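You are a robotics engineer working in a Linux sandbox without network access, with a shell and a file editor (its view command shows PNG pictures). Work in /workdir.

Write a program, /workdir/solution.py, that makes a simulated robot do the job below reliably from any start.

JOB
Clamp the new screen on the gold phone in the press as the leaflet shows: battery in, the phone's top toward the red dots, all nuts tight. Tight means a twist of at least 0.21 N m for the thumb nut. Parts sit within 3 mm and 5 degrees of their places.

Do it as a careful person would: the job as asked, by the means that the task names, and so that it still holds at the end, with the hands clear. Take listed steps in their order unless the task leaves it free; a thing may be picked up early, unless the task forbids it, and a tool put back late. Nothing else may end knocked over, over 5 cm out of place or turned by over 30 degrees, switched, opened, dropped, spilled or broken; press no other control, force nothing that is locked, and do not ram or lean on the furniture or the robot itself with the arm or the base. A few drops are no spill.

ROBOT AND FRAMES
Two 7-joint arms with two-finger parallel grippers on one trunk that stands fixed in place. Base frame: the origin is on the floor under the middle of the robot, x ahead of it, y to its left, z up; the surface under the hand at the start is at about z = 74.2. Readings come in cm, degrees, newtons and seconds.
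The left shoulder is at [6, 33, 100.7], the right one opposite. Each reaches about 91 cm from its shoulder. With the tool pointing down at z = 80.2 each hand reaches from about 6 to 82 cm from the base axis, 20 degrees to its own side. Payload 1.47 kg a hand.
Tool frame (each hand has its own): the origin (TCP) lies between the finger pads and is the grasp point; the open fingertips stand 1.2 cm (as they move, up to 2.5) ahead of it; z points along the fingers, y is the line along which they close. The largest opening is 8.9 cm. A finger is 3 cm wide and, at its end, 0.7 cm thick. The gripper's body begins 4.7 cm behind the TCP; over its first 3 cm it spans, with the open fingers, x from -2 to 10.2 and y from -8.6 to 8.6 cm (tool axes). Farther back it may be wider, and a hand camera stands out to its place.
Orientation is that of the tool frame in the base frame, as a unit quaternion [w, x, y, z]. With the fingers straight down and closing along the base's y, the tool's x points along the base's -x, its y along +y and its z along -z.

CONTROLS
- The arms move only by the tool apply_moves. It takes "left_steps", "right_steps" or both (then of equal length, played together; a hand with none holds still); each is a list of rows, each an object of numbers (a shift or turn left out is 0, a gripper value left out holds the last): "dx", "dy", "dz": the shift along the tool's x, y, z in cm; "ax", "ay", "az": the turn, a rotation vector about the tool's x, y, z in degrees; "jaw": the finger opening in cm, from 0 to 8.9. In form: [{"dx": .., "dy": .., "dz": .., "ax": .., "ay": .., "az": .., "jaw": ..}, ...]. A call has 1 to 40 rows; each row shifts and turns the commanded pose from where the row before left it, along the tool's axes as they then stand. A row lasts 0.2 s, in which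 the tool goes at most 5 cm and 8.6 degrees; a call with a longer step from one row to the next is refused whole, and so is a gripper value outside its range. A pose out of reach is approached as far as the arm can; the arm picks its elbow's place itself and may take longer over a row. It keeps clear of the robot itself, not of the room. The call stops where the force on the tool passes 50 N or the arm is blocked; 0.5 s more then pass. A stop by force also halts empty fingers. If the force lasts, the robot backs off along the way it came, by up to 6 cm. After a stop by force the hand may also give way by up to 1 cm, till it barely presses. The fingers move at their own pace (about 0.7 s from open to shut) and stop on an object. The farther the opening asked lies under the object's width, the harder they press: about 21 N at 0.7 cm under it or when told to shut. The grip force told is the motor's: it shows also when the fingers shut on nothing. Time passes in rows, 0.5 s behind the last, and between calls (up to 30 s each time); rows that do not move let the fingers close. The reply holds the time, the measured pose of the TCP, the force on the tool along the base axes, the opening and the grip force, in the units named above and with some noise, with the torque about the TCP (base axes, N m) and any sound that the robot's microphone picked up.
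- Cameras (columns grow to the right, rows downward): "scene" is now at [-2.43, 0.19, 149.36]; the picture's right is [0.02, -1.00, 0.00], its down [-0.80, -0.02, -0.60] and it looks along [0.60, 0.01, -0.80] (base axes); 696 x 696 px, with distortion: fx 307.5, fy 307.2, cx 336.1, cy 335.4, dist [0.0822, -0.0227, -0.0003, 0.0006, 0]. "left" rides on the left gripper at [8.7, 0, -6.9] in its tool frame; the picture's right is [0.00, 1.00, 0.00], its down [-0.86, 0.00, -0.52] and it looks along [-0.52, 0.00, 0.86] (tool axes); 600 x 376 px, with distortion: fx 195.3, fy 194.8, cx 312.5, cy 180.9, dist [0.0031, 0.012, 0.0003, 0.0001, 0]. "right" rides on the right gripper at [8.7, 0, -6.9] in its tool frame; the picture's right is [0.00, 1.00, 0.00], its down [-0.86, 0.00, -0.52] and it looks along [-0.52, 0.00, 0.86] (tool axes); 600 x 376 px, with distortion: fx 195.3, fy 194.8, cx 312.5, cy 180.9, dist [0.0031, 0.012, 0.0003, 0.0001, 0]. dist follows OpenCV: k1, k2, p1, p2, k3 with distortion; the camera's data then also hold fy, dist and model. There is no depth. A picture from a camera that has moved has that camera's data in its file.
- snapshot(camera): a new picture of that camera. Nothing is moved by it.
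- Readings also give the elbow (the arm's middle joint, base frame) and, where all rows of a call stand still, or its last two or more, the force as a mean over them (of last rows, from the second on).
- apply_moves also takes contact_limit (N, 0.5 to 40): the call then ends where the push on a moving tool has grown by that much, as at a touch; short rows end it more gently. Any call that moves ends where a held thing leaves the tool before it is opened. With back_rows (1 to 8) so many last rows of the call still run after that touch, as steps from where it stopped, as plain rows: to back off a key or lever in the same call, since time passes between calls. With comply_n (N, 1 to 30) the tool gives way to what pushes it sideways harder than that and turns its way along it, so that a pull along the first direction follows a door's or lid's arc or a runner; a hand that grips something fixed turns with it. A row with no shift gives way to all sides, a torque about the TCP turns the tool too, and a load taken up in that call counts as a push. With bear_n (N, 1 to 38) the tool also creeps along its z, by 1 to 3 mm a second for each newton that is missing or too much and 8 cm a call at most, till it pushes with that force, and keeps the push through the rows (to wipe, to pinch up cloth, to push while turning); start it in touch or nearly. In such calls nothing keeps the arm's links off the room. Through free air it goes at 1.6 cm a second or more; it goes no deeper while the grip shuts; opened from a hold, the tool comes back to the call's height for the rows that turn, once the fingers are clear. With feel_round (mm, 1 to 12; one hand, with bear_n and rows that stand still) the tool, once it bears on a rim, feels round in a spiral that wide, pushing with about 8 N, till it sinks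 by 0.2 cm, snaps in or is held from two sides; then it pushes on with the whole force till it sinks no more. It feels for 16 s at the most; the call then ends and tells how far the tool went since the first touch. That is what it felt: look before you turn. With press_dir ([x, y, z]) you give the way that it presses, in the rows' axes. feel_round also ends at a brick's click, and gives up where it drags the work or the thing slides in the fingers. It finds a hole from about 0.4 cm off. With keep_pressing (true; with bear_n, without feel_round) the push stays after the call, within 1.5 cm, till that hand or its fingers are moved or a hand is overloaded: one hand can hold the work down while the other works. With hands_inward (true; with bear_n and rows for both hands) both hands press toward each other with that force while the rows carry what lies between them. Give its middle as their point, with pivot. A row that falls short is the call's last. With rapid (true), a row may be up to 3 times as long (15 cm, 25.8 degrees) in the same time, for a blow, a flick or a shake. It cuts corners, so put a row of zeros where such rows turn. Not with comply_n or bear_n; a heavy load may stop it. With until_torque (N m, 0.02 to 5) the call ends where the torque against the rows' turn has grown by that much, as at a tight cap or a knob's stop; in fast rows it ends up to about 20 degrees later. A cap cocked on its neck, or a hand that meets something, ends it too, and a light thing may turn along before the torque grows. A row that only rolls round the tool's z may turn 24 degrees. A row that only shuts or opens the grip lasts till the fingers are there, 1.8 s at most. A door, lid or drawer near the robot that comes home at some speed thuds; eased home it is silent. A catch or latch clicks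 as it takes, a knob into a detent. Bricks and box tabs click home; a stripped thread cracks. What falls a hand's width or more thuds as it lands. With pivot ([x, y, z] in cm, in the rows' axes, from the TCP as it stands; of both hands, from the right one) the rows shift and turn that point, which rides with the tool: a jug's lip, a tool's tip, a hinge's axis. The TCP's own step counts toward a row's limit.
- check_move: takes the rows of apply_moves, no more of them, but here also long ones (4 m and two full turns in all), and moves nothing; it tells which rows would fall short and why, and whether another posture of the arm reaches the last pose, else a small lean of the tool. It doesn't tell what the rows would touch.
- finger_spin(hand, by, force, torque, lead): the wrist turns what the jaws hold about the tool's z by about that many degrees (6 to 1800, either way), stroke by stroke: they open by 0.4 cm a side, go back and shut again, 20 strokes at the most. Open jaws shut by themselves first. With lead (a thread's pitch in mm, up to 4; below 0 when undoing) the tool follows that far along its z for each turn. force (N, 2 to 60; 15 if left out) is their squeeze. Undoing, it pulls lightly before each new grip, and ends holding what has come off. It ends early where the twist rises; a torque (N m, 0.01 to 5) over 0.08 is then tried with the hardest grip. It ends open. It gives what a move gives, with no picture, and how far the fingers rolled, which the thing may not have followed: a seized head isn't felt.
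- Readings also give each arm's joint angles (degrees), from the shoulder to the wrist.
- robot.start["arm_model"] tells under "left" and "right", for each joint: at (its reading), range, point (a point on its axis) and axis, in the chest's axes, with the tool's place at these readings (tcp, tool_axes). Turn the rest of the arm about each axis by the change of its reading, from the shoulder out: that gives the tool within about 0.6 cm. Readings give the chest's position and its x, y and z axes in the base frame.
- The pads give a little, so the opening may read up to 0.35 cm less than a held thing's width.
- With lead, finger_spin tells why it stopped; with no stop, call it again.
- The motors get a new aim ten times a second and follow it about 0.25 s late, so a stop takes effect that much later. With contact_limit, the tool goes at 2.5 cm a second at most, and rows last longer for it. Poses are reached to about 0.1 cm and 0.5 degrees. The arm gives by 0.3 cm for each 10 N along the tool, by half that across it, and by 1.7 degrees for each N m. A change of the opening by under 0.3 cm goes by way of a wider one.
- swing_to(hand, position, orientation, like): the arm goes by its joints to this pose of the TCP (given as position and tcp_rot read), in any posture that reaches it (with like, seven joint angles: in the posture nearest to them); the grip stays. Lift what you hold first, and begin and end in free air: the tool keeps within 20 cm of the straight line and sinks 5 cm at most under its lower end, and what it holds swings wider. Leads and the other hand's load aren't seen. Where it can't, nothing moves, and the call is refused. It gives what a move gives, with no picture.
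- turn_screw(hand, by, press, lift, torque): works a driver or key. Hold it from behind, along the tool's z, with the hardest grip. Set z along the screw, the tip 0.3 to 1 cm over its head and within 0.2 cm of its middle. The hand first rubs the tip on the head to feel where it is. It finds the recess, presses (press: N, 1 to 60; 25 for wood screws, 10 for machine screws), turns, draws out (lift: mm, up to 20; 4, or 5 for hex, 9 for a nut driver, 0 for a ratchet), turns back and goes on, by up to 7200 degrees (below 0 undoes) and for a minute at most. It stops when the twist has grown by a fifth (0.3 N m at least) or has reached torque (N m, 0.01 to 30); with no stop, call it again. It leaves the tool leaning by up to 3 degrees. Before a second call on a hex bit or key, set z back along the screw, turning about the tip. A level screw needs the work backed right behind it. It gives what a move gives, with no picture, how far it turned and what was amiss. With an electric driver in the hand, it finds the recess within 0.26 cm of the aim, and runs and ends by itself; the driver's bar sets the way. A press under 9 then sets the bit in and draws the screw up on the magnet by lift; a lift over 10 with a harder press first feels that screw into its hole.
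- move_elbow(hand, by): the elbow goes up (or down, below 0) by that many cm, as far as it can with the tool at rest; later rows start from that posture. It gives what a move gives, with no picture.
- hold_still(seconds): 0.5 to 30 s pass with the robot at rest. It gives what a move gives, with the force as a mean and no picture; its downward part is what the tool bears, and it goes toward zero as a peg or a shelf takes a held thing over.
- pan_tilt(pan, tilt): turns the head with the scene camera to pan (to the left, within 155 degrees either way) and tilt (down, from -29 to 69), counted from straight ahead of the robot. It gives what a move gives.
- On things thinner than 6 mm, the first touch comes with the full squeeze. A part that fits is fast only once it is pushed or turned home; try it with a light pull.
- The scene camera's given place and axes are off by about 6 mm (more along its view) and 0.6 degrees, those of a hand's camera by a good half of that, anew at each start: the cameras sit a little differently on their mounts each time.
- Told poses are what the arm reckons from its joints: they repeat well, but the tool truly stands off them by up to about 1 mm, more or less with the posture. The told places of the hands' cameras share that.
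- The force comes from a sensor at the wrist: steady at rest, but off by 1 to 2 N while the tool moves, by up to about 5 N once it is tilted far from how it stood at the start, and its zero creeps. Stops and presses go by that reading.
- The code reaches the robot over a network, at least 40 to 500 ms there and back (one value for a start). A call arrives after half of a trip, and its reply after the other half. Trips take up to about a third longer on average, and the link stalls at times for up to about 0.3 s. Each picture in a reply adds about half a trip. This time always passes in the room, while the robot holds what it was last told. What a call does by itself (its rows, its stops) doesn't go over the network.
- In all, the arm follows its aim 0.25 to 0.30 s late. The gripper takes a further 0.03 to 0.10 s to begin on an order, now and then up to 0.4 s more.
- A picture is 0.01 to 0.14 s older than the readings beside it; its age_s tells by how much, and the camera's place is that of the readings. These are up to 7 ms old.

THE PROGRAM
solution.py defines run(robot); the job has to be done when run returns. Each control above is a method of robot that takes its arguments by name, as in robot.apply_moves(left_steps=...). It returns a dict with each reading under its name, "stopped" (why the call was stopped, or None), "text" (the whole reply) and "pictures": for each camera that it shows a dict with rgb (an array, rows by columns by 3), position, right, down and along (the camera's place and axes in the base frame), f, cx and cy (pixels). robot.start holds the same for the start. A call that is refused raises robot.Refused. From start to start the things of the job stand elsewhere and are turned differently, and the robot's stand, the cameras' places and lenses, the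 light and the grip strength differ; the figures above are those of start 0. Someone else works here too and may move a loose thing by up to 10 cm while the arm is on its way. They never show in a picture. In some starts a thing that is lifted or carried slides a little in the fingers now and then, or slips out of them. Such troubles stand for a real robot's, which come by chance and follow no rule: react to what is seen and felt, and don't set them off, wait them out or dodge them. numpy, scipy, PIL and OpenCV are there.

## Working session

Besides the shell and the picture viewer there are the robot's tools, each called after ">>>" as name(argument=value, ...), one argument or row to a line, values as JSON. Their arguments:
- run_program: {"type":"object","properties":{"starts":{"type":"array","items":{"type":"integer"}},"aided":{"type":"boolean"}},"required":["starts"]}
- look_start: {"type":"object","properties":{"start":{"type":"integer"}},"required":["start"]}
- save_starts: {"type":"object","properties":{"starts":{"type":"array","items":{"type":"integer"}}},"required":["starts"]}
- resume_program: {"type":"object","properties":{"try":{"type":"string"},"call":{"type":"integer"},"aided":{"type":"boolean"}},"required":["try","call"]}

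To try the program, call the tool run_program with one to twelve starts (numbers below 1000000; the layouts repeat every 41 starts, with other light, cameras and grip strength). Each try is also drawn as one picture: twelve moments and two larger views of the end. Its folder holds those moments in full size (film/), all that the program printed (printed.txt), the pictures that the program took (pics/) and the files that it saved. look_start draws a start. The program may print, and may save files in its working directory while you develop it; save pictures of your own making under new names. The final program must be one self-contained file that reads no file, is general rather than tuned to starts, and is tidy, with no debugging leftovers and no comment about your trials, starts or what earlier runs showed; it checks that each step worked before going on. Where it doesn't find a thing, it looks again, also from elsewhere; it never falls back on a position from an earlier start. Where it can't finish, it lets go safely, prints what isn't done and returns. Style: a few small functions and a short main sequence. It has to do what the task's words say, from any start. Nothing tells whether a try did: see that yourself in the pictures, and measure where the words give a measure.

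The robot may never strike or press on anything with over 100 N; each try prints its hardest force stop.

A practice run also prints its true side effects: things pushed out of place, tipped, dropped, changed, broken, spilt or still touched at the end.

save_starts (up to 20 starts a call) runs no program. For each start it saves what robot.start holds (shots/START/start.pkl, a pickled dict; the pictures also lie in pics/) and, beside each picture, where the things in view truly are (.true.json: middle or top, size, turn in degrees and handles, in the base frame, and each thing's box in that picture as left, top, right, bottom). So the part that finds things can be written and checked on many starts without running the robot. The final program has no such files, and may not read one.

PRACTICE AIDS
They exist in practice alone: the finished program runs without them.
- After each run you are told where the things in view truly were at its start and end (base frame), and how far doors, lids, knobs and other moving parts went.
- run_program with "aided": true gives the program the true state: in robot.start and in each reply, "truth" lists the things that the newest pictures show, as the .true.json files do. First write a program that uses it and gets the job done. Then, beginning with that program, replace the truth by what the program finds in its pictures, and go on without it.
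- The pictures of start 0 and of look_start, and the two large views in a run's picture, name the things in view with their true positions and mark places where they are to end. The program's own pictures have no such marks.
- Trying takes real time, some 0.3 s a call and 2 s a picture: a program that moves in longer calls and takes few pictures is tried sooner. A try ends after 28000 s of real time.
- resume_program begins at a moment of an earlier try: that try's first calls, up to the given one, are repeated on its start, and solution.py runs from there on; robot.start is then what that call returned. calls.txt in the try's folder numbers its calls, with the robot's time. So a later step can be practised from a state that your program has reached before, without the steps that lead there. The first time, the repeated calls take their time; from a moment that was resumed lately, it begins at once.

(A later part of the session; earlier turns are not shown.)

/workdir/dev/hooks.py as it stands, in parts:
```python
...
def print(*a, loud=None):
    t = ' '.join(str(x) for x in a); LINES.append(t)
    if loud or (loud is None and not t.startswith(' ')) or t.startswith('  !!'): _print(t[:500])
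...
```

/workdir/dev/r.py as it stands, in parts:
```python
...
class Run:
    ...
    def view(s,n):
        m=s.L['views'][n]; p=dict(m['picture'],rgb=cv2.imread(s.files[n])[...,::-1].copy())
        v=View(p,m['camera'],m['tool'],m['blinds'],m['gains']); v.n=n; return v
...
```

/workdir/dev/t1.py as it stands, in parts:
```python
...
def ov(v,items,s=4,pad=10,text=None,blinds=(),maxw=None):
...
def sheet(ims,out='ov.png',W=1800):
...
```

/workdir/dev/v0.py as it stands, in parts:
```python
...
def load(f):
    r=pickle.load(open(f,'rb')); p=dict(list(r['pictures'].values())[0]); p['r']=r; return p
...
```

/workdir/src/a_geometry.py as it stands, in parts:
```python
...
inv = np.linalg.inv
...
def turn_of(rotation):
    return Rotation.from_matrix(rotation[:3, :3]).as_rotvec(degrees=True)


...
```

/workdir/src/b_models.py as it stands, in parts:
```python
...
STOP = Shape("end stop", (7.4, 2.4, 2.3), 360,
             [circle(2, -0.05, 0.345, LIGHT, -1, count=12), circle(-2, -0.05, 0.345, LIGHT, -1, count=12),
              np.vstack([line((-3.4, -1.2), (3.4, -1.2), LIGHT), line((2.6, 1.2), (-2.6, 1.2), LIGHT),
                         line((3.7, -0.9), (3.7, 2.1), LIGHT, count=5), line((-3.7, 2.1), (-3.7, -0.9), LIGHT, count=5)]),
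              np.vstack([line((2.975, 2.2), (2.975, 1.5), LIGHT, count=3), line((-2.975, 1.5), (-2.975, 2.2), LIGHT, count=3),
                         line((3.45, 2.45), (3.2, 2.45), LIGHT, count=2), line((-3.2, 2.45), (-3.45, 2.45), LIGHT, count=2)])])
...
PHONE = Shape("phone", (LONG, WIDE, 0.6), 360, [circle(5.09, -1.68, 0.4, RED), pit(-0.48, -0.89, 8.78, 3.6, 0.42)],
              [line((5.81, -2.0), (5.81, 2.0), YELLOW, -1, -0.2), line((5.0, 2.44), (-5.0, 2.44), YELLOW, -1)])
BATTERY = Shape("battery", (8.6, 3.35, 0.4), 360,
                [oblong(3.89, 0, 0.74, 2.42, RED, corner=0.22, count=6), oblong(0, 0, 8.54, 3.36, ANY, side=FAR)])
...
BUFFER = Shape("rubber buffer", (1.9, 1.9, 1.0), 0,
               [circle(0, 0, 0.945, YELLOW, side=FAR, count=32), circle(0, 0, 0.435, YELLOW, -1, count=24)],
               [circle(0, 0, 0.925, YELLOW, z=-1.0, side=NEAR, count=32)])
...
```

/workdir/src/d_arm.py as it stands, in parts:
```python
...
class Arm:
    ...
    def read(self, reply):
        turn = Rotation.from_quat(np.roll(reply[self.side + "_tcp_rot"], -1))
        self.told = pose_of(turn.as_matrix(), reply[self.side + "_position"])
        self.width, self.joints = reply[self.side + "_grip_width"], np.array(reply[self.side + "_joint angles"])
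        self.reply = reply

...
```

```bash
cd /workdir && python - <<'E'
import pickle
L=pickle.load(open('runs/018_start3/log.pkl','rb'))
for c in L['calls']:
    if 'finger_spin' in c[1]:
        t=c[2].split('\n'); print(c[0],c[6],c[3][2,3].round(2),[l[:150] for l in t if not l.startswith(('left_','right_','chest','head','t:'))])
E
for s in 2 12 15 19; do echo "--- $s"; awk '/== step 4/,0' runs/018_start$s/log.txt | grep -v -E "stock|survey|look_over" | cut -c1-200 | head -$([ $s = 2 ] && echo 50 || echo 14); done
```

```text
399 right 7.9 ['fingers rolled: 970.0', 'strokes: 6']
403 right 7.82 ['fingers rolled: 890.0', 'strokes: 6']
406 right 8.13 ['fingers rolled: 108.0', 'strokes: 3', 'stopped: the twist at the wrist rose to the torque asked for']
432 right 7.86 ['fingers rolled: 970.0', 'strokes: 6']
435 right 7.79 ['fingers rolled: 900.0', 'strokes: 6']
438 right 8.12 ['fingers rolled: 132.0', 'strokes: 3', 'stopped: the twist at the wrist rose to the torque asked for']
478 right 7.74 ['fingers rolled: 970.0', 'strokes: 6']
481 right 7.81 ['fingers rolled: 900.0', 'strokes: 6']
485 right 8.02 ['fingers rolled: 126.0', 'strokes: 3', 'stopped: the twist at the wrist rose to the torque asked for']
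514 right 7.86 ['fingers rolled: 970.0', 'strokes: 6']
517 right 7.89 ['fingers rolled: 900.0', 'strokes: 6']
520 right 8.05 ['fingers rolled: 107.0', 'strokes: 3', 'stopped: the twist at the wrist rose to the torque asked for']
535 left 8.04 ['fingers rolled: 1.0', 'strokes: 2', 'stopped: the twist at the wrist rose to the torque asked for']
546 right 8.07 ['fingers rolled: 37.0', 'strokes: 2', 'stopped: the twist at the wrist rose to the torque asked for']
558 right 8.08 ['fingers rolled: 10.0', 'strokes: 2', 'stopped: the twist at the wrist rose to the torque asked for']
572 left 8.06 ['fingers rolled: 17.0', 'strokes: 2', 'stopped: the twist at the wrist rose to the torque asked for']
--- 2
 == step 4 battery call 152 t 261/191 real 350
  plan battery [-6.92 35.57  0.44 -8.72] left yaw 0 tilt 0 open 4.95 -> [-0.47 -0.84  0.98 -0.33] True
    #153 t262 l take/jaw [ 0.08 -0.02  7.15 -0.28  0.11] w4.91 g0.1 F[0.3, 0.0, -0.6] T[-0.02, 0.04, 0.01]
    #154 t266 l take/travel [-6.9  35.6   7.65 -8.43  0.34] w4.91 g0.0 F[0.6, 0.4, -0.9] T[-0.07, 0.09, 0.0]
    fit <genexpr> [155] battery q0.98 [-6.89 35.62  0.48 -9.02] d[0.02 0.06 0.05] [-0.1 -1.  -0.3]
    fit <genexpr> [155] battery q0.98 [-6.89 35.62  0.48 -9.02] d[0.12 0.06 0.05] [-0.2 -1.  -0.3]
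    #156 t267 l take/align/move [-6.92 35.6   7.65 -9.12  0.34] w4.91 g0.0 F[0.4, 0.3, -0.5] T[-0.06, 0.06, 0.01]
    #157 t270 l take/lower [-6.89 35.58  3.48 -9.12  0.34] w4.91 g0.1 F[0.4, 0.7, -0.2] T[-0.11, 0.05, -0.01]
    fit <genexpr> [155, 158] battery q0.98 [-6.9  35.6   0.49 -8.98] d[-0.01 -0.02  0.01] [-0.1  0.1  0. ]
    fit <genexpr> [155, 158] battery q0.98 [-6.9  35.6   0.48 -8.99] d[0.09 0.18 0.  ] [-0.2 -0.8  0. ]
    #159 t271 l take/lower [-6.87 35.59  2.71 -9.12  0.34] w4.91 g0.1 F[0.5, 0.3, -0.4] T[-0.06, 0.08, 0.0]
    #160 t273 l take/jaw [-6.78 35.59  2.93 -9.12  0.46] w2.52 g0.0 F[0.9, 0.3, 3.1] T[-0.06, 0.14, 0.01]
  !! take: the fingers did not get the battery
Trying again: the fingers did not get the battery
    #161 t274 l recover/jaw [-6.88 35.56  2.76 -9.12  0.46] w4.11 g0.1 F[0.7, 0.4, 0.9] T[-0.09, 0.08, 0.0]
    #162 t276 l recover/travel [-12.9   35.49  14.01  -0.08  20.17] w4.11 g0.2 F[0.9, 0.5, -0.5] T[-0.07, 0.08, -0.02]
  plan battery [-7.19 34.93  0.45 -9.04] left yaw 0 tilt 0 open 4.95 -> [-0.47 -0.84  0.98 -0.33] True
    #164 t278 l take/jaw [-12.89  35.54  14.02  -0.08  20.17] w4.91 g0.0 F[0.5, 0.4, -0.8] T[-0.05, 0.02, -0.02]
    #165 t280 l take/travel [-7.17 34.9   7.63 -9.12  0.36] w4.91 g0.1 F[0.6, 0.2, -0.4] T[-0.03, 0.09, 0.0]
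    fit <genexpr> [166] battery q0.94 [-7.15 34.93  0.48 -8.97] d[0.04 0.   0.03] [ 0.1 -0.8  0.1]
    fit <genexpr> [166] battery q0.94 [-7.15 34.93  0.47 -8.97] d[0.14 0.   0.03] [ 0.1 -0.8  0.1]
    #167 t282 l take/lower [-7.17 34.9   3.48 -9.12  0.36] w4.91 g0.0 F[0.5, 0.0, -0.5] T[-0.01, 0.07, 0.01]
    fit <genexpr> [166, 168] battery q0.95 [-7.16 34.91  0.45 -9.02] d[-0.01 -0.02 -0.02] [-0.1  0.3 -0. ]
    fit <genexpr> [166, 168] battery q0.95 [-7.16 34.91  0.45 -9.02] d[ 0.09  0.18 -0.03] [-0.  -0.5 -0.1]
    #169 t284 l take/align/move [-7.16 34.88  3.28 -9.12  0.47] w4.91 g0.1 F[0.6, 0.1, -0.3] T[-0.02, 0.09, 0.0]
    #170 t284 l take/align/move [-7.19 34.88  3.28 -9.12  0.34] w4.91 g0.1 F[0.6, 0.2, -0.7] T[-0.03, 0.09, 0.0]
    #171 t286 l take/lower [-7.16 34.89  2.63 -9.12  0.34] w4.91 g0.0 F[0.6, 0.2, -0.5] T[-0.05, 0.08, 0.01]
    #172 t288 l take/jaw [-7.15 34.88  2.66 -9.12  0.34] w3.41 g23.4 F[0.4, 0.5, -0.4] T[-0.08, 0.04, 0.01]
    #173 t289 l take/move [-7.18 34.87  4.7  -9.12  0.34] w3.41 g23.5 F[0.6, 0.1, -0.7] T[-0.04, 0.08, 0.0]
  took 3.41 [0.01 0.   2.2 ]
    #174 t294 l insert/travel [-0.45 -0.88  4.32 -0.28  0.49] w3.41 g23.4 F[0.7, 0.2, -0.7] T[-0.03, 0.1, 0.0]
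    fit tried [175] battery q0.89 [-0.44 -0.85  2.17 -0.27] d[0.01 0.01 0.05] [0.  0.2 0. ]
    fit press_in [175] press q0.68 [-0.01 -0.03  0.01  0.03] d[-0.01 -0.03  0.01] [0. 0. 0.]
    #176 t297 l insert/drop_in/lower [-0.4  -0.88  3.6  -0.28  0.36] w3.41 g23.7 F[0.4, 0.4, 0.7] T[-0.06, 0.04, 0.01] STOP row 11 (left hand): touch
  inserted [-0.4  -0.88  3.6  -0.28  0.36]
    #177 t298 l let_go/jaw [-0.45 -0.87  3.59 -0.28  0.81] w4.11 g0.0 F[0.2, 0.2, -0.5] T[-0.05, 0.02, 0.0]
    #178 t299 l let_go/move [-0.45 -0.84  4.91 -0.28  0.81] w4.11 g0.1 F[0.4, 0.5, -0.5] T[-0.08, 0.05, -0.01]
    #179 t300 l check_seat/move [-0.45 -0.87  7.93 -0.28  0.81] w4.11 g0.0 F[0.2, 0.4, -1.1] T[-0.08, 0.02, 0.0]
    fit press_in [180] press q0.71 [ 0.01 -0.03  0.   -0.03] d[ 0.01 -0.03  0.  ] [ 0. -0. -0.]
    fit check_seat [180] battery q0.80 [-0.35 -0.82  1.27 -0.78] d[0.12 0.05 0.29] [-0.1  1.  -0.4]
Trying again: the battery does not sit right
    #181 t302 l recover/jaw [-0.45 -0.86  7.89 -0.28  0.81] w4.11 g0.0 F[0.5, 0.2, -0.5] T[-0.03, 0.07, 0.0]
    #182 t303 l recover/travel [-6.51 -0.79 14.08 -0.31 19.7 ] w4.11 g0.0 F[0.3, 0.0, -0.5] T[-0.01, 0.01, 0.0]
The job is not done: no battery is to be seen
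    #202 t348 l withdraw/move [-7.95 29.09 18.06 -0.05 24.6 ] w4.11 g0.1 F[0.7, 0.2, -0.2] T[-0.04, 0.09, -0.02]
    #203 t351 l withdraw/travel [-1.85 33.02 26.09 -0.17  0.36] w4.11 g0.1 F[0.5, 0.4, -0.3] T[-0.08, 0.07, -0.01]
end call 203 real 457
--- 12
 == step 4 battery call 165 t 285/195 real 382
  plan battery [-14.17  30.21   0.41  10.42] left yaw 0 tilt 0 open 4.95 -> [-0.47 -0.94  0.96  0.04] True
    #166 t286 l take/jaw [ 0.12 -0.03  7.13  0.03  0.41] w4.92 g0.1 F[0.1, 0.1, -0.4] T[-0.02, 0.01, -0.01]
    #167 t291 l take/travel [-14.2   30.17   7.67  10.24   0.16] w4.92 g0.1 F[0.1, 0.0, -0.2] T[0.0, 0.02, -0.01]
    fit <genexpr> [168] battery q0.94 [-14.18  30.18   0.42   9.88] d[-0.02 -0.03  0.01] [-0.1 -1.2 -0.5]
    fit <genexpr> [168] battery q0.94 [-14.18  30.18   0.42   9.89] d[0.08 0.07 0.01] [-0.1 -1.2 -0.5]
    #169 t293 l take/lower [-14.27  30.2    3.49  10.24   0.11] w4.92 g0.0 F[0.0, -0.1, -0.1] T[0.01, 0.0, 0.0]
    fit <genexpr> [168, 170] battery q0.95 [-14.18  30.19   0.44   9.92] d[0.01 0.01 0.02] [-0.1  0.1  0. ]
    fit <genexpr> [168, 170] battery q0.95 [-14.18  30.19   0.44   9.91] d[0.11 0.11 0.02] [-0.1 -1.1  0. ]
    #171 t294 l take/align/move [-14.09  30.23   3.29  10.24   0.16] w4.92 g0.2 F[0.0, -0.1, 0.1] T[0.0, 0.0, 0.0]
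    #172 t295 l take/align/move [-14.21  30.21   3.26  10.24   0.16] w4.92 g0.1 F[0.1, 0.0, -0.2] T[0.0, 0.02, 0.0]
    #173 t296 l take/lower [-14.19  30.23   2.71  10.24   0.16] w4.92 g0.0 F[0.1, -0.1, 0.0] T[0.01, 0.01, 0.0]
    #174 t298 l take/jaw [-14.11  30.26   2.86  10.24   0.41] w2.52 g0.1 F[-0.3, 0.3, 4.2] T[-0.05, -0.06, 0.01]
  !! take: the fingers did not get the battery
--- 15
 == step 4 battery call 141 t 310/250 real 389
  plan battery [-9.62 31.66  0.44  2.23] left yaw 0 tilt 0 open 4.95 -> [-0.41 -0.84  1.01 -0.03] True
    #142 t312 l take/jaw [0.14 0.   7.19 0.08 0.51] w4.93 g0.1 F[0.5, -0.1, -0.4] T[0.0, 0.07, -0.01]
    #143 t316 l take/travel [-9.69 31.66  7.61  2.14  0.16] w4.93 g0.1 F[0.5, -0.2, -0.3] T[0.03, 0.05, 0.0]
    fit <genexpr> [144] battery q0.96 [-9.57 31.69  0.48  1.89] d[0.05 0.03 0.03] [ 0.1 -0.9 -0.3]
    fit <genexpr> [144] battery q0.96 [-9.57 31.69  0.47  1.89] d[0.15 0.13 0.03] [ 0.1 -0.9 -0.3]
    #145 t318 l take/align/move [-9.58 31.67  7.65  2.03  0.16] w4.93 g0.1 F[0.1, 0.0, -0.4] T[0.0, 0.01, 0.0]
    #146 t321 l take/lower [-9.55 31.66  3.5   2.03  0.16] w4.93 g0.0 F[0.2, 0.0, -0.2] T[0.0, 0.02, 0.0]
    fit <genexpr> [144, 147] battery q0.97 [-9.57 31.68  0.47  1.87] d[-0.01 -0.01 -0.01] [-0.   0.3 -0. ]
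    fit <genexpr> [144, 147] battery q0.97 [-9.58 31.68  0.46  1.87] d[ 0.09  0.19 -0.02] [-0.  -0.5 -0. ]
    #148 t323 l take/align/move [-9.55 31.66  3.28  2.03  0.16] w4.93 g0.0 F[0.4, 0.0, -0.5] T[-0.01, 0.05, 0.0]
    #149 t324 l take/lower [-9.56 31.65  2.63  2.14  0.16] w4.93 g0.1 F[0.3, 0.1, -0.2] T[-0.02, 0.05, 0.0]
    #150 t326 l take/jaw [-9.56 31.64  2.66  2.03  0.16] w3.39 g20.9 F[0.1, -0.3, 0.2] T[-0.02, 0.01, 0.0]
    #151 t328 l take/move [-9.61 31.67  4.68  2.14  0.16] w3.39 g20.7 F[0.3, 0.0, -0.8] T[-0.01, 0.05, 0.0]
--- 19
 == step 4 battery call 188 t 287/237 real 398
  plan battery [ -7.01  34.13   0.43 -18.99] left yaw 0 tilt 0 open 4.95 -> [-0.5  -0.86  0.97 -0.02] True
    #189 t289 l take/jaw [-0.02  0.01  7.36 -0.06  0.11] w4.92 g0.0 F[0.4, 0.1, -0.1] T[-0.02, 0.05, 0.02]
    #190 t293 l take/travel [ -7.09  34.1    7.58 -18.71   0.23] w4.92 g0.0 F[0.7, -0.3, 0.6] T[0.04, 0.1, 0.01]
    fit <genexpr> [191] battery q0.98 [ -6.99  34.18   0.54 -19.35] d[0.01 0.05 0.1 ] [ 0.4 -0.2 -0.4]
    fit <genexpr> [191] battery q0.98 [ -6.99  34.18   0.53 -19.35] d[0.21 0.15 0.1 ] [ 0.4 -0.2 -0.4]
    #192 t294 l take/align/move [ -6.89  34.24   7.73 -19.52   0.16] w4.92 g0.0 F[0.9, 0.2, 0.2] T[-0.03, 0.12, 0.02]
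    #193 t296 l take/lower [ -6.89  34.19   3.45 -19.52   0.11] w4.92 g0.1 F[0.5, 0.3, 0.5] T[-0.04, 0.07, 0.02]
    fit <genexpr> [191, 194] battery q0.98 [ -7.    34.16   0.51 -19.35] d[-0.01 -0.02 -0.03] [-0.2 -0.3 -0. ]
    fit <genexpr> [191, 194] battery q0.98 [ -7.    34.16   0.51 -19.35] d[ 0.09 -0.02 -0.03] [ 0.  -0.5 -0. ]
    #195 t297 l take/align/move [ -7.03  34.19   3.38 -19.52   0.16] w4.92 g0.0 F[0.4, 0.0, 0.5] T[0.01, 0.04, 0.02]
    #196 t299 l take/lower [ -6.98  34.25   2.71 -19.52   0.16] w4.92 g0.1 F[0.5, 0.1, 0.2] T[-0.01, 0.07, 0.02]
    #197 t300 l take/jaw [ -6.99  34.28   2.71 -19.52   0.16] w3.4 g22.2 F[0.6, -0.1, 0.6] T[0.01, 0.09, 0.02]
    #198 t302 l take/move [ -7.03  34.22   4.64 -19.52   0.16] w3.4 g22.2 F[0.5, -0.2, 0.1] T[0.03, 0.07, 0.02]
```

```bash
cd /workdir && python - <<'E'
exec(open('dev/r.py').read())
ims=[]
for s in (2,15,3,6):
    R=Run(f'18_{s}')
    for f in R.fits:
        if f['who']=='check_seat' and f['shape']=='battery':
            v=R.view(f['views'][-1]); d=inv(f['guess'])@f['pose']
            ims.append(ov(v,[(BATTERY,f['pose'])],maxw=440,pad=25,text=f"{s} fit {d[:3,3].round(2)}"))
            ims.append(ov(v,[(BATTERY,f['guess'])],maxw=440,pad=25,text=f"{s} nominal"))
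R=Run('18_2'); im=R.view(155).picture['rgb'][...,::-1]; ims.append(cv2.resize(im[60:330,130:500],None,fx=2.4,fy=2.4,interpolation=cv2.INTER_CUBIC))
im=R.view(163).picture['rgb'][...,::-1]; ims.append(cv2.resize(im[30:300,130:500],None,fx=2.4,fy=2.4,interpolation=cv2.INTER_CUBIC))
sheet(ims)
E
```

```text
(no output)
```

View /workdir/ov.png

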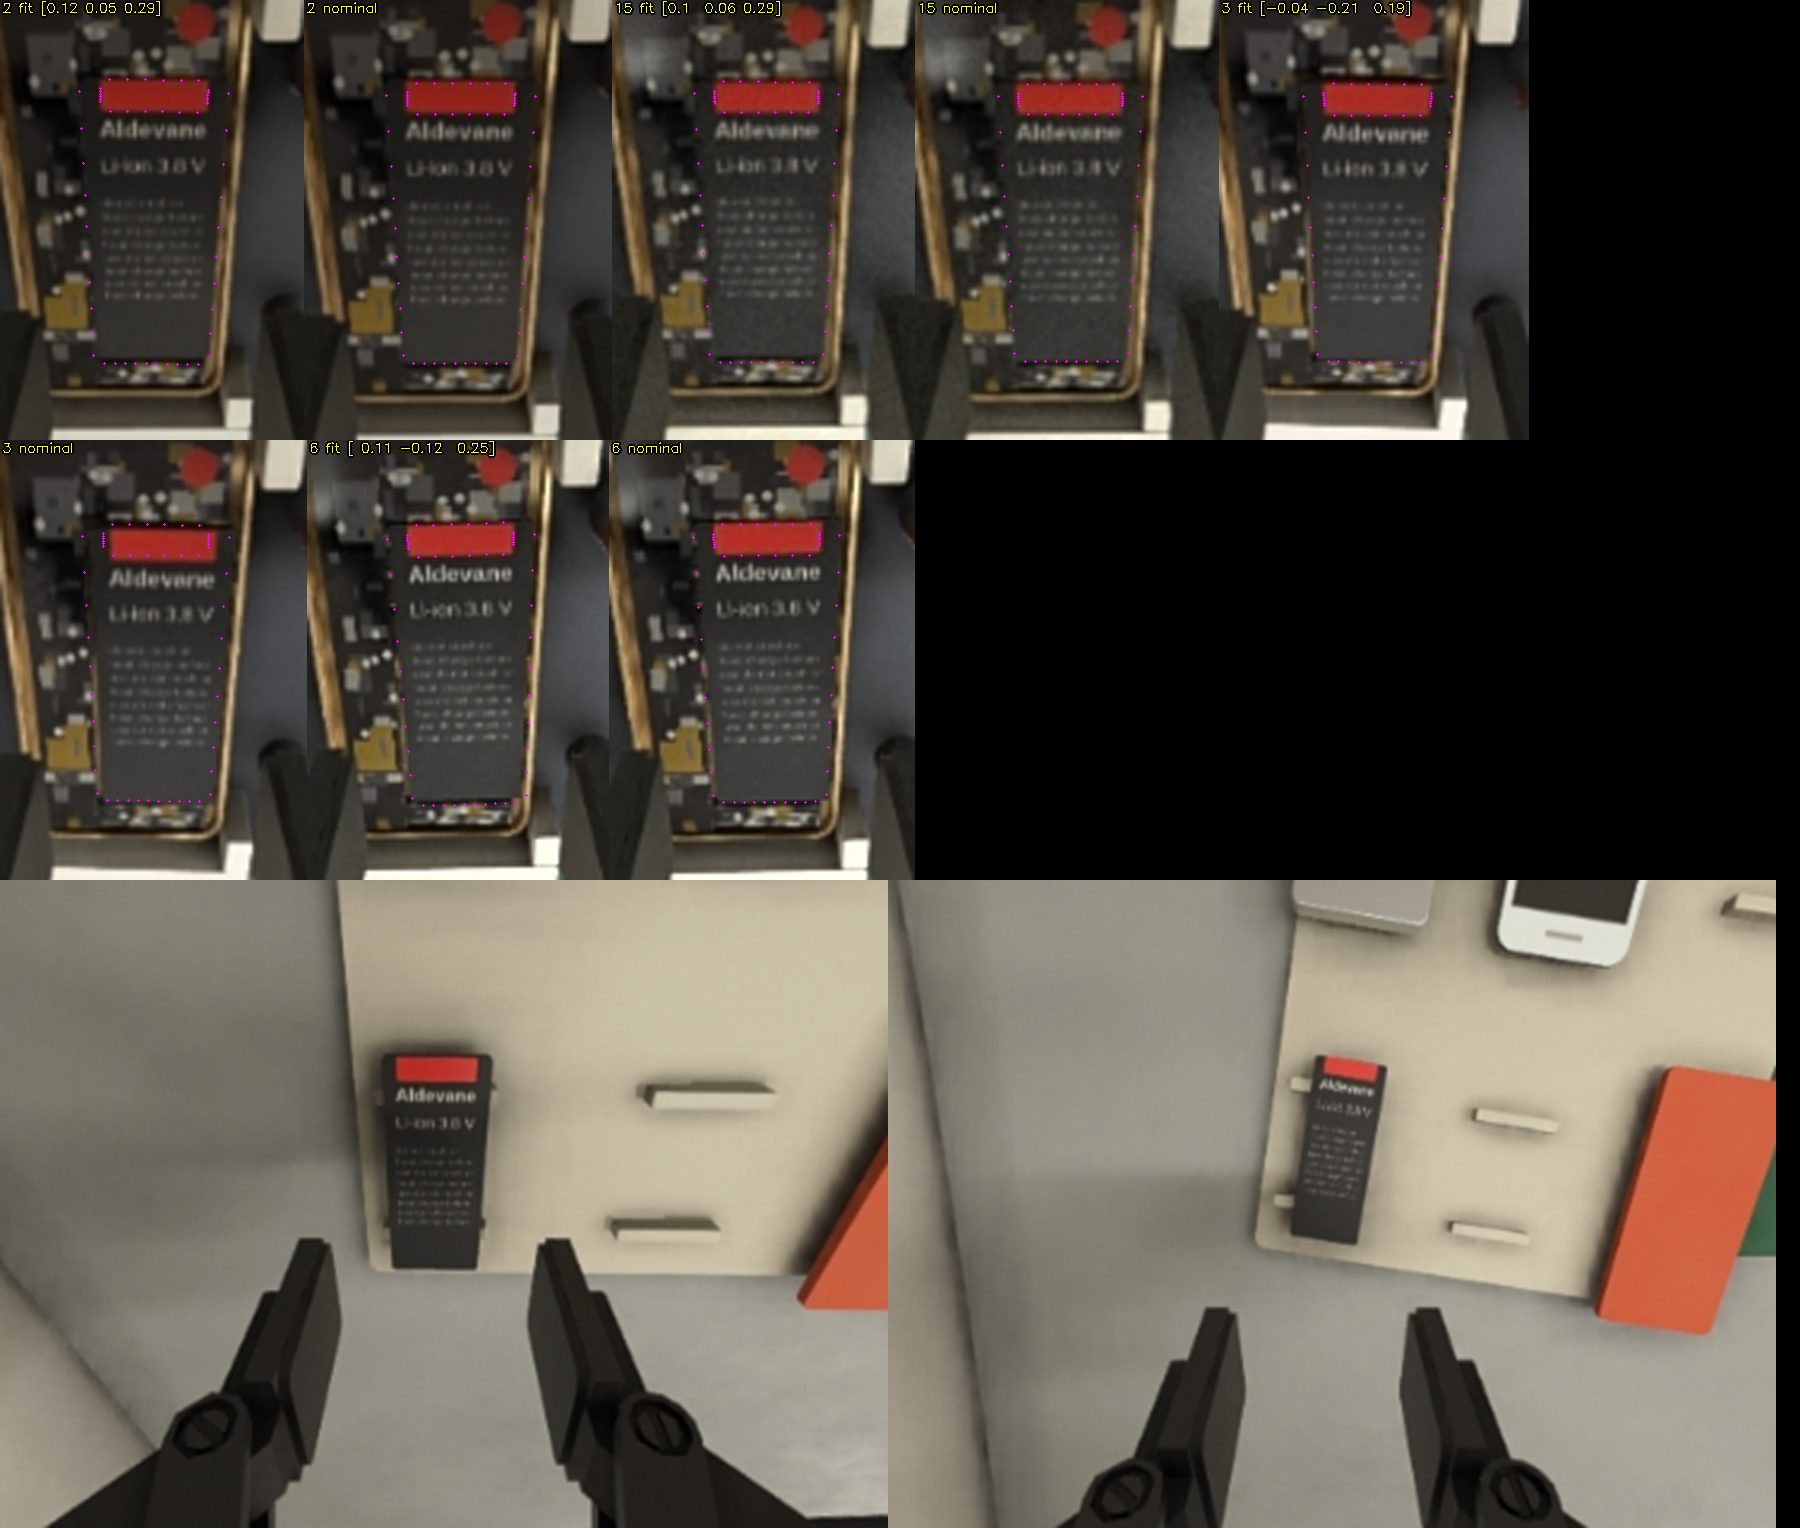

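```bash
cd /workdir && f(){ grep -v -E "stock|look_over|<genexpr> \[|fit tried" $1 | grep -B$3 -A$4 -m1 -E "$2" | cut -c1-190; }; echo 5; f runs/018_start5/log.txt "!! insert" 9 8; grep "fit tried" runs/018_start5/log.txt | sort -k6 | tail -3;  echo 6; f runs/018_start6/log.txt "!! take: stopped" 8 12; echo 9;  grep -E "stock end|plan|calibrated" runs/018_start9/log.txt; echo 19; f runs/018_start19/log.txt "!! insert: stopped" 2 14;  f runs/018_start19/log.txt "!! take: the end" 4 5
```

```text
5
    #59 t138 l take/align/move [-17.45  -9.62   7.06  26.18   7.85] w4.01 g0.0 F[-0.4, -0.2, -0.2] T[0.03, -0.08, -0.01]
    #60 t140 l take/lower [-17.44  -9.64   4.23  26.18   7.85] w4.01 g0.1 F[-0.4, -0.1, 0.4] T[0.01, -0.07, -0.01]
    #62 t142 l take/align/move [-17.54  -9.64   4.    26.18   7.85] w4.01 g0.0 F[0.0, -0.6, 0.1] T[0.09, 0.0, 0.0]
    #63 t144 l take/lower [-17.59  -9.66   2.25  26.18   7.85] w4.01 g0.1 F[-0.4, -0.1, 0.0] T[0.02, -0.07, -0.01]
    #64 t146 l take/jaw [-17.59  -9.67   2.25  26.18   7.85] w2.4 g24.8 F[-0.3, -0.3, 0.0] T[0.04, -0.07, 0.0]
    #65 t147 l take/move [-17.54  -9.64   4.26  26.18   7.85] w2.4 g24.7 F[-0.6, -0.4, -0.7] T[0.06, -0.1, -0.01]
  took 2.4 [-0.21  0.    1.32]
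    #66 t157 l insert/travel [  7.38  -0.22   9.5  -89.95   7.54] w2.4 g25.1 F[-0.9, -0.4, -0.2] T[0.07, -0.16, 0.01]
    #67 t158 l insert/travel [  7.48  -0.21   5.4  -89.95   7.54] w2.4 g25.7 F[-0.5, 0.4, 0.1] T[-0.05, -0.09, 0.01]
  !! insert: the end stop has moved in the fingers
Trying again: the end stop has moved in the fingers
The job is not done: no free way for the left hand
    #69 t162 l withdraw/lower [  7.45  -0.1    4.67 -89.94   7.46] w2.4 g25.3 F[-0.5, 1.4, 0.0] T[0.04, -0.13, 0.01] STOP row 4 (left hand): touch
    #70 t163 l withdraw/jaw [  7.45  -0.21   4.67 -89.94   7.46] w3.43 g0.1 F[-0.7, -0.5, 0.3] T[0.09, -0.13, 0.01]
    #71 t165 l withdraw/move [  7.45  -0.14  12.03 -89.95   7.54] w3.43 g0.1 F[-0.3, 0.1, 0.3] T[0.01, -0.06, 0.0]
The left hand is not back: no free way for the left hand
end call 71 real 214
    fit tried [68] end stop q0.43 [ 7.47 -0.3   4.07 90.08] d[-0.13  0.02  0.01] [ 0.   0.2 -0. ]
    fit tried [68] end stop q0.43 [ 7.47 -0.3   4.07 90.08] d[-0.53  0.01  0.  ] [ 0.   0.2 -0. ]
    fit tried [68] end stop q0.43 [ 7.47 -0.31  4.08 90.08] d[0.27 0.02 0.01] [ 0.   0.2 -0. ]
6
    #259 t468 l take/travel/travel [-2.01 33.03 26.08  0.    0.26] w2.83 g0.0 F[0.0, -0.3, -0.2] T[0.05, 0.0, 0.0]
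    #260 t472 r take/travel [-30.23 -14.19   6.3   70.43   0.  ] w3.59 g0.1 F[0.0, -0.2, -0.3] T[0.02, 0.01, 0.02]
    #262 t473 r take/align/move [-30.15 -14.17   6.2   70.34   0.16] w3.59 g0.0 F[0.2, 0.0, -0.3] T[0.01, 0.04, 0.02]
    #263 t475 r take/lower [-30.17 -14.13   2.69  70.84   0.  ] w3.59 g0.2 F[0.1, 0.0, -0.3] T[0.0, 0.0, 0.02]
    #265 t477 r take/align/move [-30.15 -14.26   2.48  70.84   0.  ] w3.59 g0.1 F[0.4, 0.2, -0.5] T[-0.03, 0.07, 0.02]
    #266 t479 r take/lower [-30.17 -14.24   1.15  70.75   0.  ] w3.59 g0.0 F[0.1, 0.6, -0.2] T[-0.08, 0.02, 0.01]
    #267 t481 r take/jaw [-30.18 -14.24   1.16  70.84   0.  ] w1.99 g27.4 F[0.2, 0.0, -0.3] T[0.0, 0.01, 0.01]
    #268 t483 r take/move [-30.2  -14.27   3.08  70.84   0.16] w1.15 g0.0 F[0.1, 0.1, -0.3] T[-0.01, 0.01, 0.01] STOP row 4 (right hand): the held thing left the tool
  !! take: stopped in row 4 (right hand): the held thing left the tool; the commanded pose is now the measured one
Trying again: stopped in row 4 (right hand): the held thing left the tool; the commanded pose is now the measured one
    #269 t484 r recover/jaw [-30.19 -14.27   3.08  70.84   0.  ] w2.75 g0.1 F[-0.1, -0.3, -0.1] T[0.04, -0.01, 0.01]
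    #270 t488 r recover/travel [-36.24 -14.17  14.09   0.31  20.28] w2.75 g0.0 F[-0.3, 0.0, -0.3] T[-0.01, -0.05, 0.01]
  plan clamp bar [-30.26 -14.14  -0.33  70.66] right yaw 0 tilt 0 open 3.6 -> [-3.8  0.   4.1 90. ] True
    #272 t490 r take/jaw [-36.22 -14.17  14.08  -0.27  20.28] w3.57 g0.1 F[0.2, 0.2, -0.4] T[-0.02, 0.02, 0.01]
    #273 t493 r take/travel [-30.27 -14.15   6.29  70.59   0.16] w3.57 g0.1 F[0.2, -0.2, -0.5] T[0.03, 0.04, 0.01]
    #275 t496 r take/lower [-30.28 -14.12   2.64  70.59   0.16] w3.57 g0.1 F[-0.1, 0.4, -0.5] T[-0.04, -0.02, 0.01]
    #277 t497 r take/align/move [-30.23 -14.24   2.56  70.59   0.16] w3.57 g0.0 F[0.0, 0.5, -0.6] T[-0.07, 0.0, 0.01]
    #278 t498 r take/align/move [-30.37 -14.24   2.57  70.59   0.16] w3.57 g0.0 F[0.1, 0.2, -0.6] T[-0.03, 0.01, 0.01]
    #279 t499 r take/align/move [-30.23 -14.2    2.46  70.59   0.16] w3.57 g0.1 F[0.1, 0.1, -0.1] T[-0.01, 0.02, 0.02]
    #280 t501 r take/lower [-30.26 -14.24   1.2   70.59   0.16] w3.57 g0.0 F[0.0, 0.0, -0.2] T[0.01, 0.01, 0.02]
    #281 t503 r take/jaw [-30.27 -14.24   1.21  70.59   0.26] w1.99 g27.6 F[0.0, -0.1, 0.2] T[-0.11, 0.06, 0.01]
9
  calibrated left [58.09  4.48 75.43  0.14  0.  ] [-0.12 -0.1   0.03] [ 0.03  0.45 -0.41] [0.97 1.   1.04]
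  calibrated right [58.13  4.57 75.45 -0.06  0.  ] [0.02 0.26 0.1 ] [-0.03  0.01 -0.09] [0.98 1.   1.02]
    stock end stop [  4.06 -23.66   1.05  51.19] 0.98
    stock end stop [ 28.93 -30.6    0.99  48.65] 0.96
  plan end stop [  4.06 -23.66   1.05  51.19] right yaw 0 tilt 0 open 4.0 -> [ 7.45  0.    2.3  90.  ] True
  !! plan: no grip reaches the end stop
19
  took 3.4 [0.03 0.   2.2 ]
    #199 t305 l insert/travel [-3.02 11.75  9.43 -7.4   0.58] w2.52 g0.1 F[-0.2, -1.8, 0.4] T[0.17, 0.04, 0.0] STOP row 13 (left hand): the held thing left the tool
  !! insert: stopped in row 13 (left hand): the held thing left the tool; the commanded pose is now the measured one
Trying again: stopped in row 13 (left hand): the held thing left the tool; the commanded pose is now the measured one
    #200 t306 l recover/jaw [-2.87 12.08  9.43 -7.06  0.46] w4.12 g0.1 F[0.6, 0.1, 0.2] T[0.0, 0.08, 0.02]
    #201 t308 l recover/travel [-8.77 12.38 14.07 -0.11 20.04] w4.12 g0.1 F[1.3, 0.7, 0.1] T[-0.11, 0.19, -0.02]
  plan battery [ -3.12  12.48   0.46 -14.14] left yaw 0 tilt 0 open 4.95 -> [-0.5  -0.86  0.97 -0.02] True
    #203 t310 l take/jaw [-8.75 12.37 14.05 -0.11 19.92] w4.92 g0.0 F[1.3, 0.5, 0.1] T[-0.06, 0.18, -0.01]
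    #204 t312 l take/travel [ -3.03  12.83   7.62 -13.96   0.11] w4.92 g0.1 F[0.3, -0.3, 0.2] T[0.05, 0.05, 0.01]
    #206 t313 l take/align/move [ -3.19  12.49   7.86 -13.96   0.16] w4.92 g0.0 F[0.6, -0.1, 0.1] T[0.01, 0.1, 0.03]
    #207 t316 l take/lower [ -3.25  12.55   3.61 -13.96   0.11] w4.92 g0.0 F[0.5, 0.0, 0.1] T[0.01, 0.07, 0.03]
    #209 t317 l take/align/move [ -3.23  12.44   3.64 -13.96   0.16] w4.92 g0.1 F[0.7, 0.0, 0.5] T[-0.01, 0.09, 0.02]
    #210 t318 l take/lower [ -3.2   12.44   3.   -13.96   0.16] w4.92 g0.1 F[0.6, -0.2, 0.5] T[0.04, 0.08, 0.02]
    #211 t320 l take/jaw [ -3.2   12.45   3.   -13.96   0.16] w2.52 g0.1 F[0.3, -0.3, 0.5] T[0.04, 0.05, 0.02]
  !! take: the fingers did not get the battery
Trying again: the fingers did not get the battery
    #212 t321 l recover/jaw [ -3.2   12.45   3.   -13.96   0.16] w4.12 g0.0 F[0.4, -0.2, 0.5] T[0.03, 0.05, 0.02]
  plan end stop [ -1.43 -12.67   1.02 136.35] right yaw 180 tilt 0 open 4.0 -> [ 7.45  0.    2.3  90.  ] True
    #56 t116 r take/jaw [-22.2  -39.93  26.92  -0.09   0.11] w4.0 g0.1 F[-0.3, 0.0, 0.3] T[-0.01, -0.05, 0.01]
    #57 t118 l take/travel/travel [-2.04 33.02 25.93  0.05  0.  ] w8.88 g0.1 F[0.5, -0.7, -0.4] T[0.09, 0.08, 0.01]
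    #58 t122 r take/travel [ -1.47 -12.62   7.01 -43.82   0.26] w4.0 g0.1 F[0.2, 0.0, 0.0] T[-0.02, 0.02, 0.01]
  !! take: the end stop is not where it was seen
Trying again: the end stop is not where it was seen
    #60 t124 r recover/jaw [ -1.47 -12.64   7.04 -43.67   0.16] w4.0 g0.0 F[0.2, -0.1, 0.3] T[0.0, 0.01, 0.01]
    #61 t126 r recover/travel [ -7.59 -12.62  13.94  -0.24  20.28] w4.0 g0.2 F[0.1, 0.1, 0.4] T[-0.03, 0.04, -0.01]
  plan end stop [  1.08 -20.73   1.02 139.17] right yaw 180 tilt 0 open 4.0 -> [ 7.45  0.    2.3  90.  ] True
    #63 t129 r take/jaw [ -7.57 -12.59  13.95  -0.24  20.15] w4.0 g0.1 F[0.2, -0.2, 0.1] T[0.01, 0.03, 0.01]
```

```bash
cd /workdir && python - <<'E'
exec(open('dev/r.py').read())
ims=[]
for s,shape in ((5,STOP),(3,BUFFER),(6,BATTERY),(12,PHONE)):
    R=Run(f'18_{s}'); by={}
    for f in R.fits:
        if f['who']=='tried' and f['shape']==shape.name: by.setdefault(f['views'][-1],[]).append(f)
    for n,fs in by.items():
        if len(fs)>1:
            f=max(fs[1:],key=lambda f:f['q']); v=R.view(n); d=inv(fs[0]['guess'])@f['pose']
            print(s,n,fs[0]['q'],f['q'],d[:3,3],turn_of(d))
            ims.append(ov(v,[(shape,f['pose'])],maxw=440,pad=40,text=f"{s} best {f['q']:.2f}"))
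            ims.append(ov(v,[(shape,fs[0]['guess'])],maxw=440,pad=40,text=f"{s} guess"))
sheet(ims)
E
awk '/== step 14/,0' runs/018_start6/log.txt | grep -v "fit " | cut -c1-180; grep "stock thumb" runs/018_start6/log.txt
```

```text
5 68 0.42857142857142855 0.42857142857142855 [-0.13  0.01  0.  ] [ 0.    0.16 -0.  ]
3 292 0.5283018867924528 0.8679245283018868 [-0.    0.01  0.1 ] [  3.89 -14.53  -0.  ]
6 165 0.5 0.6111111111111112 [-0.4  -0.01  0.01] [-0.   13.54 -0.02]
12 133 0.3548387096774194 0.46774193548387094 [ 0.3  -0.   -0.03] [-0.01 -6.99 -0.  ]
12 151 0.4032258064516129 0.5161290322580645 [ 0.1  -0.02  0.03] [-0.   -3.42 -0.01]
12 158 0.532258064516129 0.6129032258064516 [-0.11 -0.03 -0.01] [-0.01  3.16 -0.03]
 == step 14 thumb nut call 373 t 564/658 real 792
  plan thumb nut [ -3.58 -11.79   0.22   0.  ] left yaw 330 tilt 0 open 4.359999999999999 -> [  3.8    4.8    6.55 120.  ] True
    #374 t661 l take/jaw [-2.02 33.   26.03  0.12  0.11] w4.37 g0.0 F[0.6, 0.1, 0.0] T[-0.01, 0.09, 0.0]
  !! take: no free way for the right hand
Trying again: no free way for the right hand
    #375 t663 l recover/jaw [-2.02 33.   26.03  0.12  0.11] w4.37 g0.0 F[0.6, -0.2, -0.3] T[0.03, 0.1, 0.0]
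The job is not done: no free way for the right hand
    #376 t664 r withdraw/move [ -3.26   4.24  11.98 -60.96   0.92] w2.69 g0.0 F[0.2, -0.2, -0.4] T[0.04, 0.03, 0.01]
The right hand is not back: no free way for the right hand
end call 376 real 799
    stock thumb nut [  1.22 -24.12   0.23  -0.  ] 0.97
    stock thumb nut [  9.18 -26.06   0.23   0.  ] 0.96
    stock thumb nut [ 13.57 -32.91   0.22  -0.  ] 0.96
    stock thumb nut [ -3.58 -11.79   0.22   0.  ] 0.96
```

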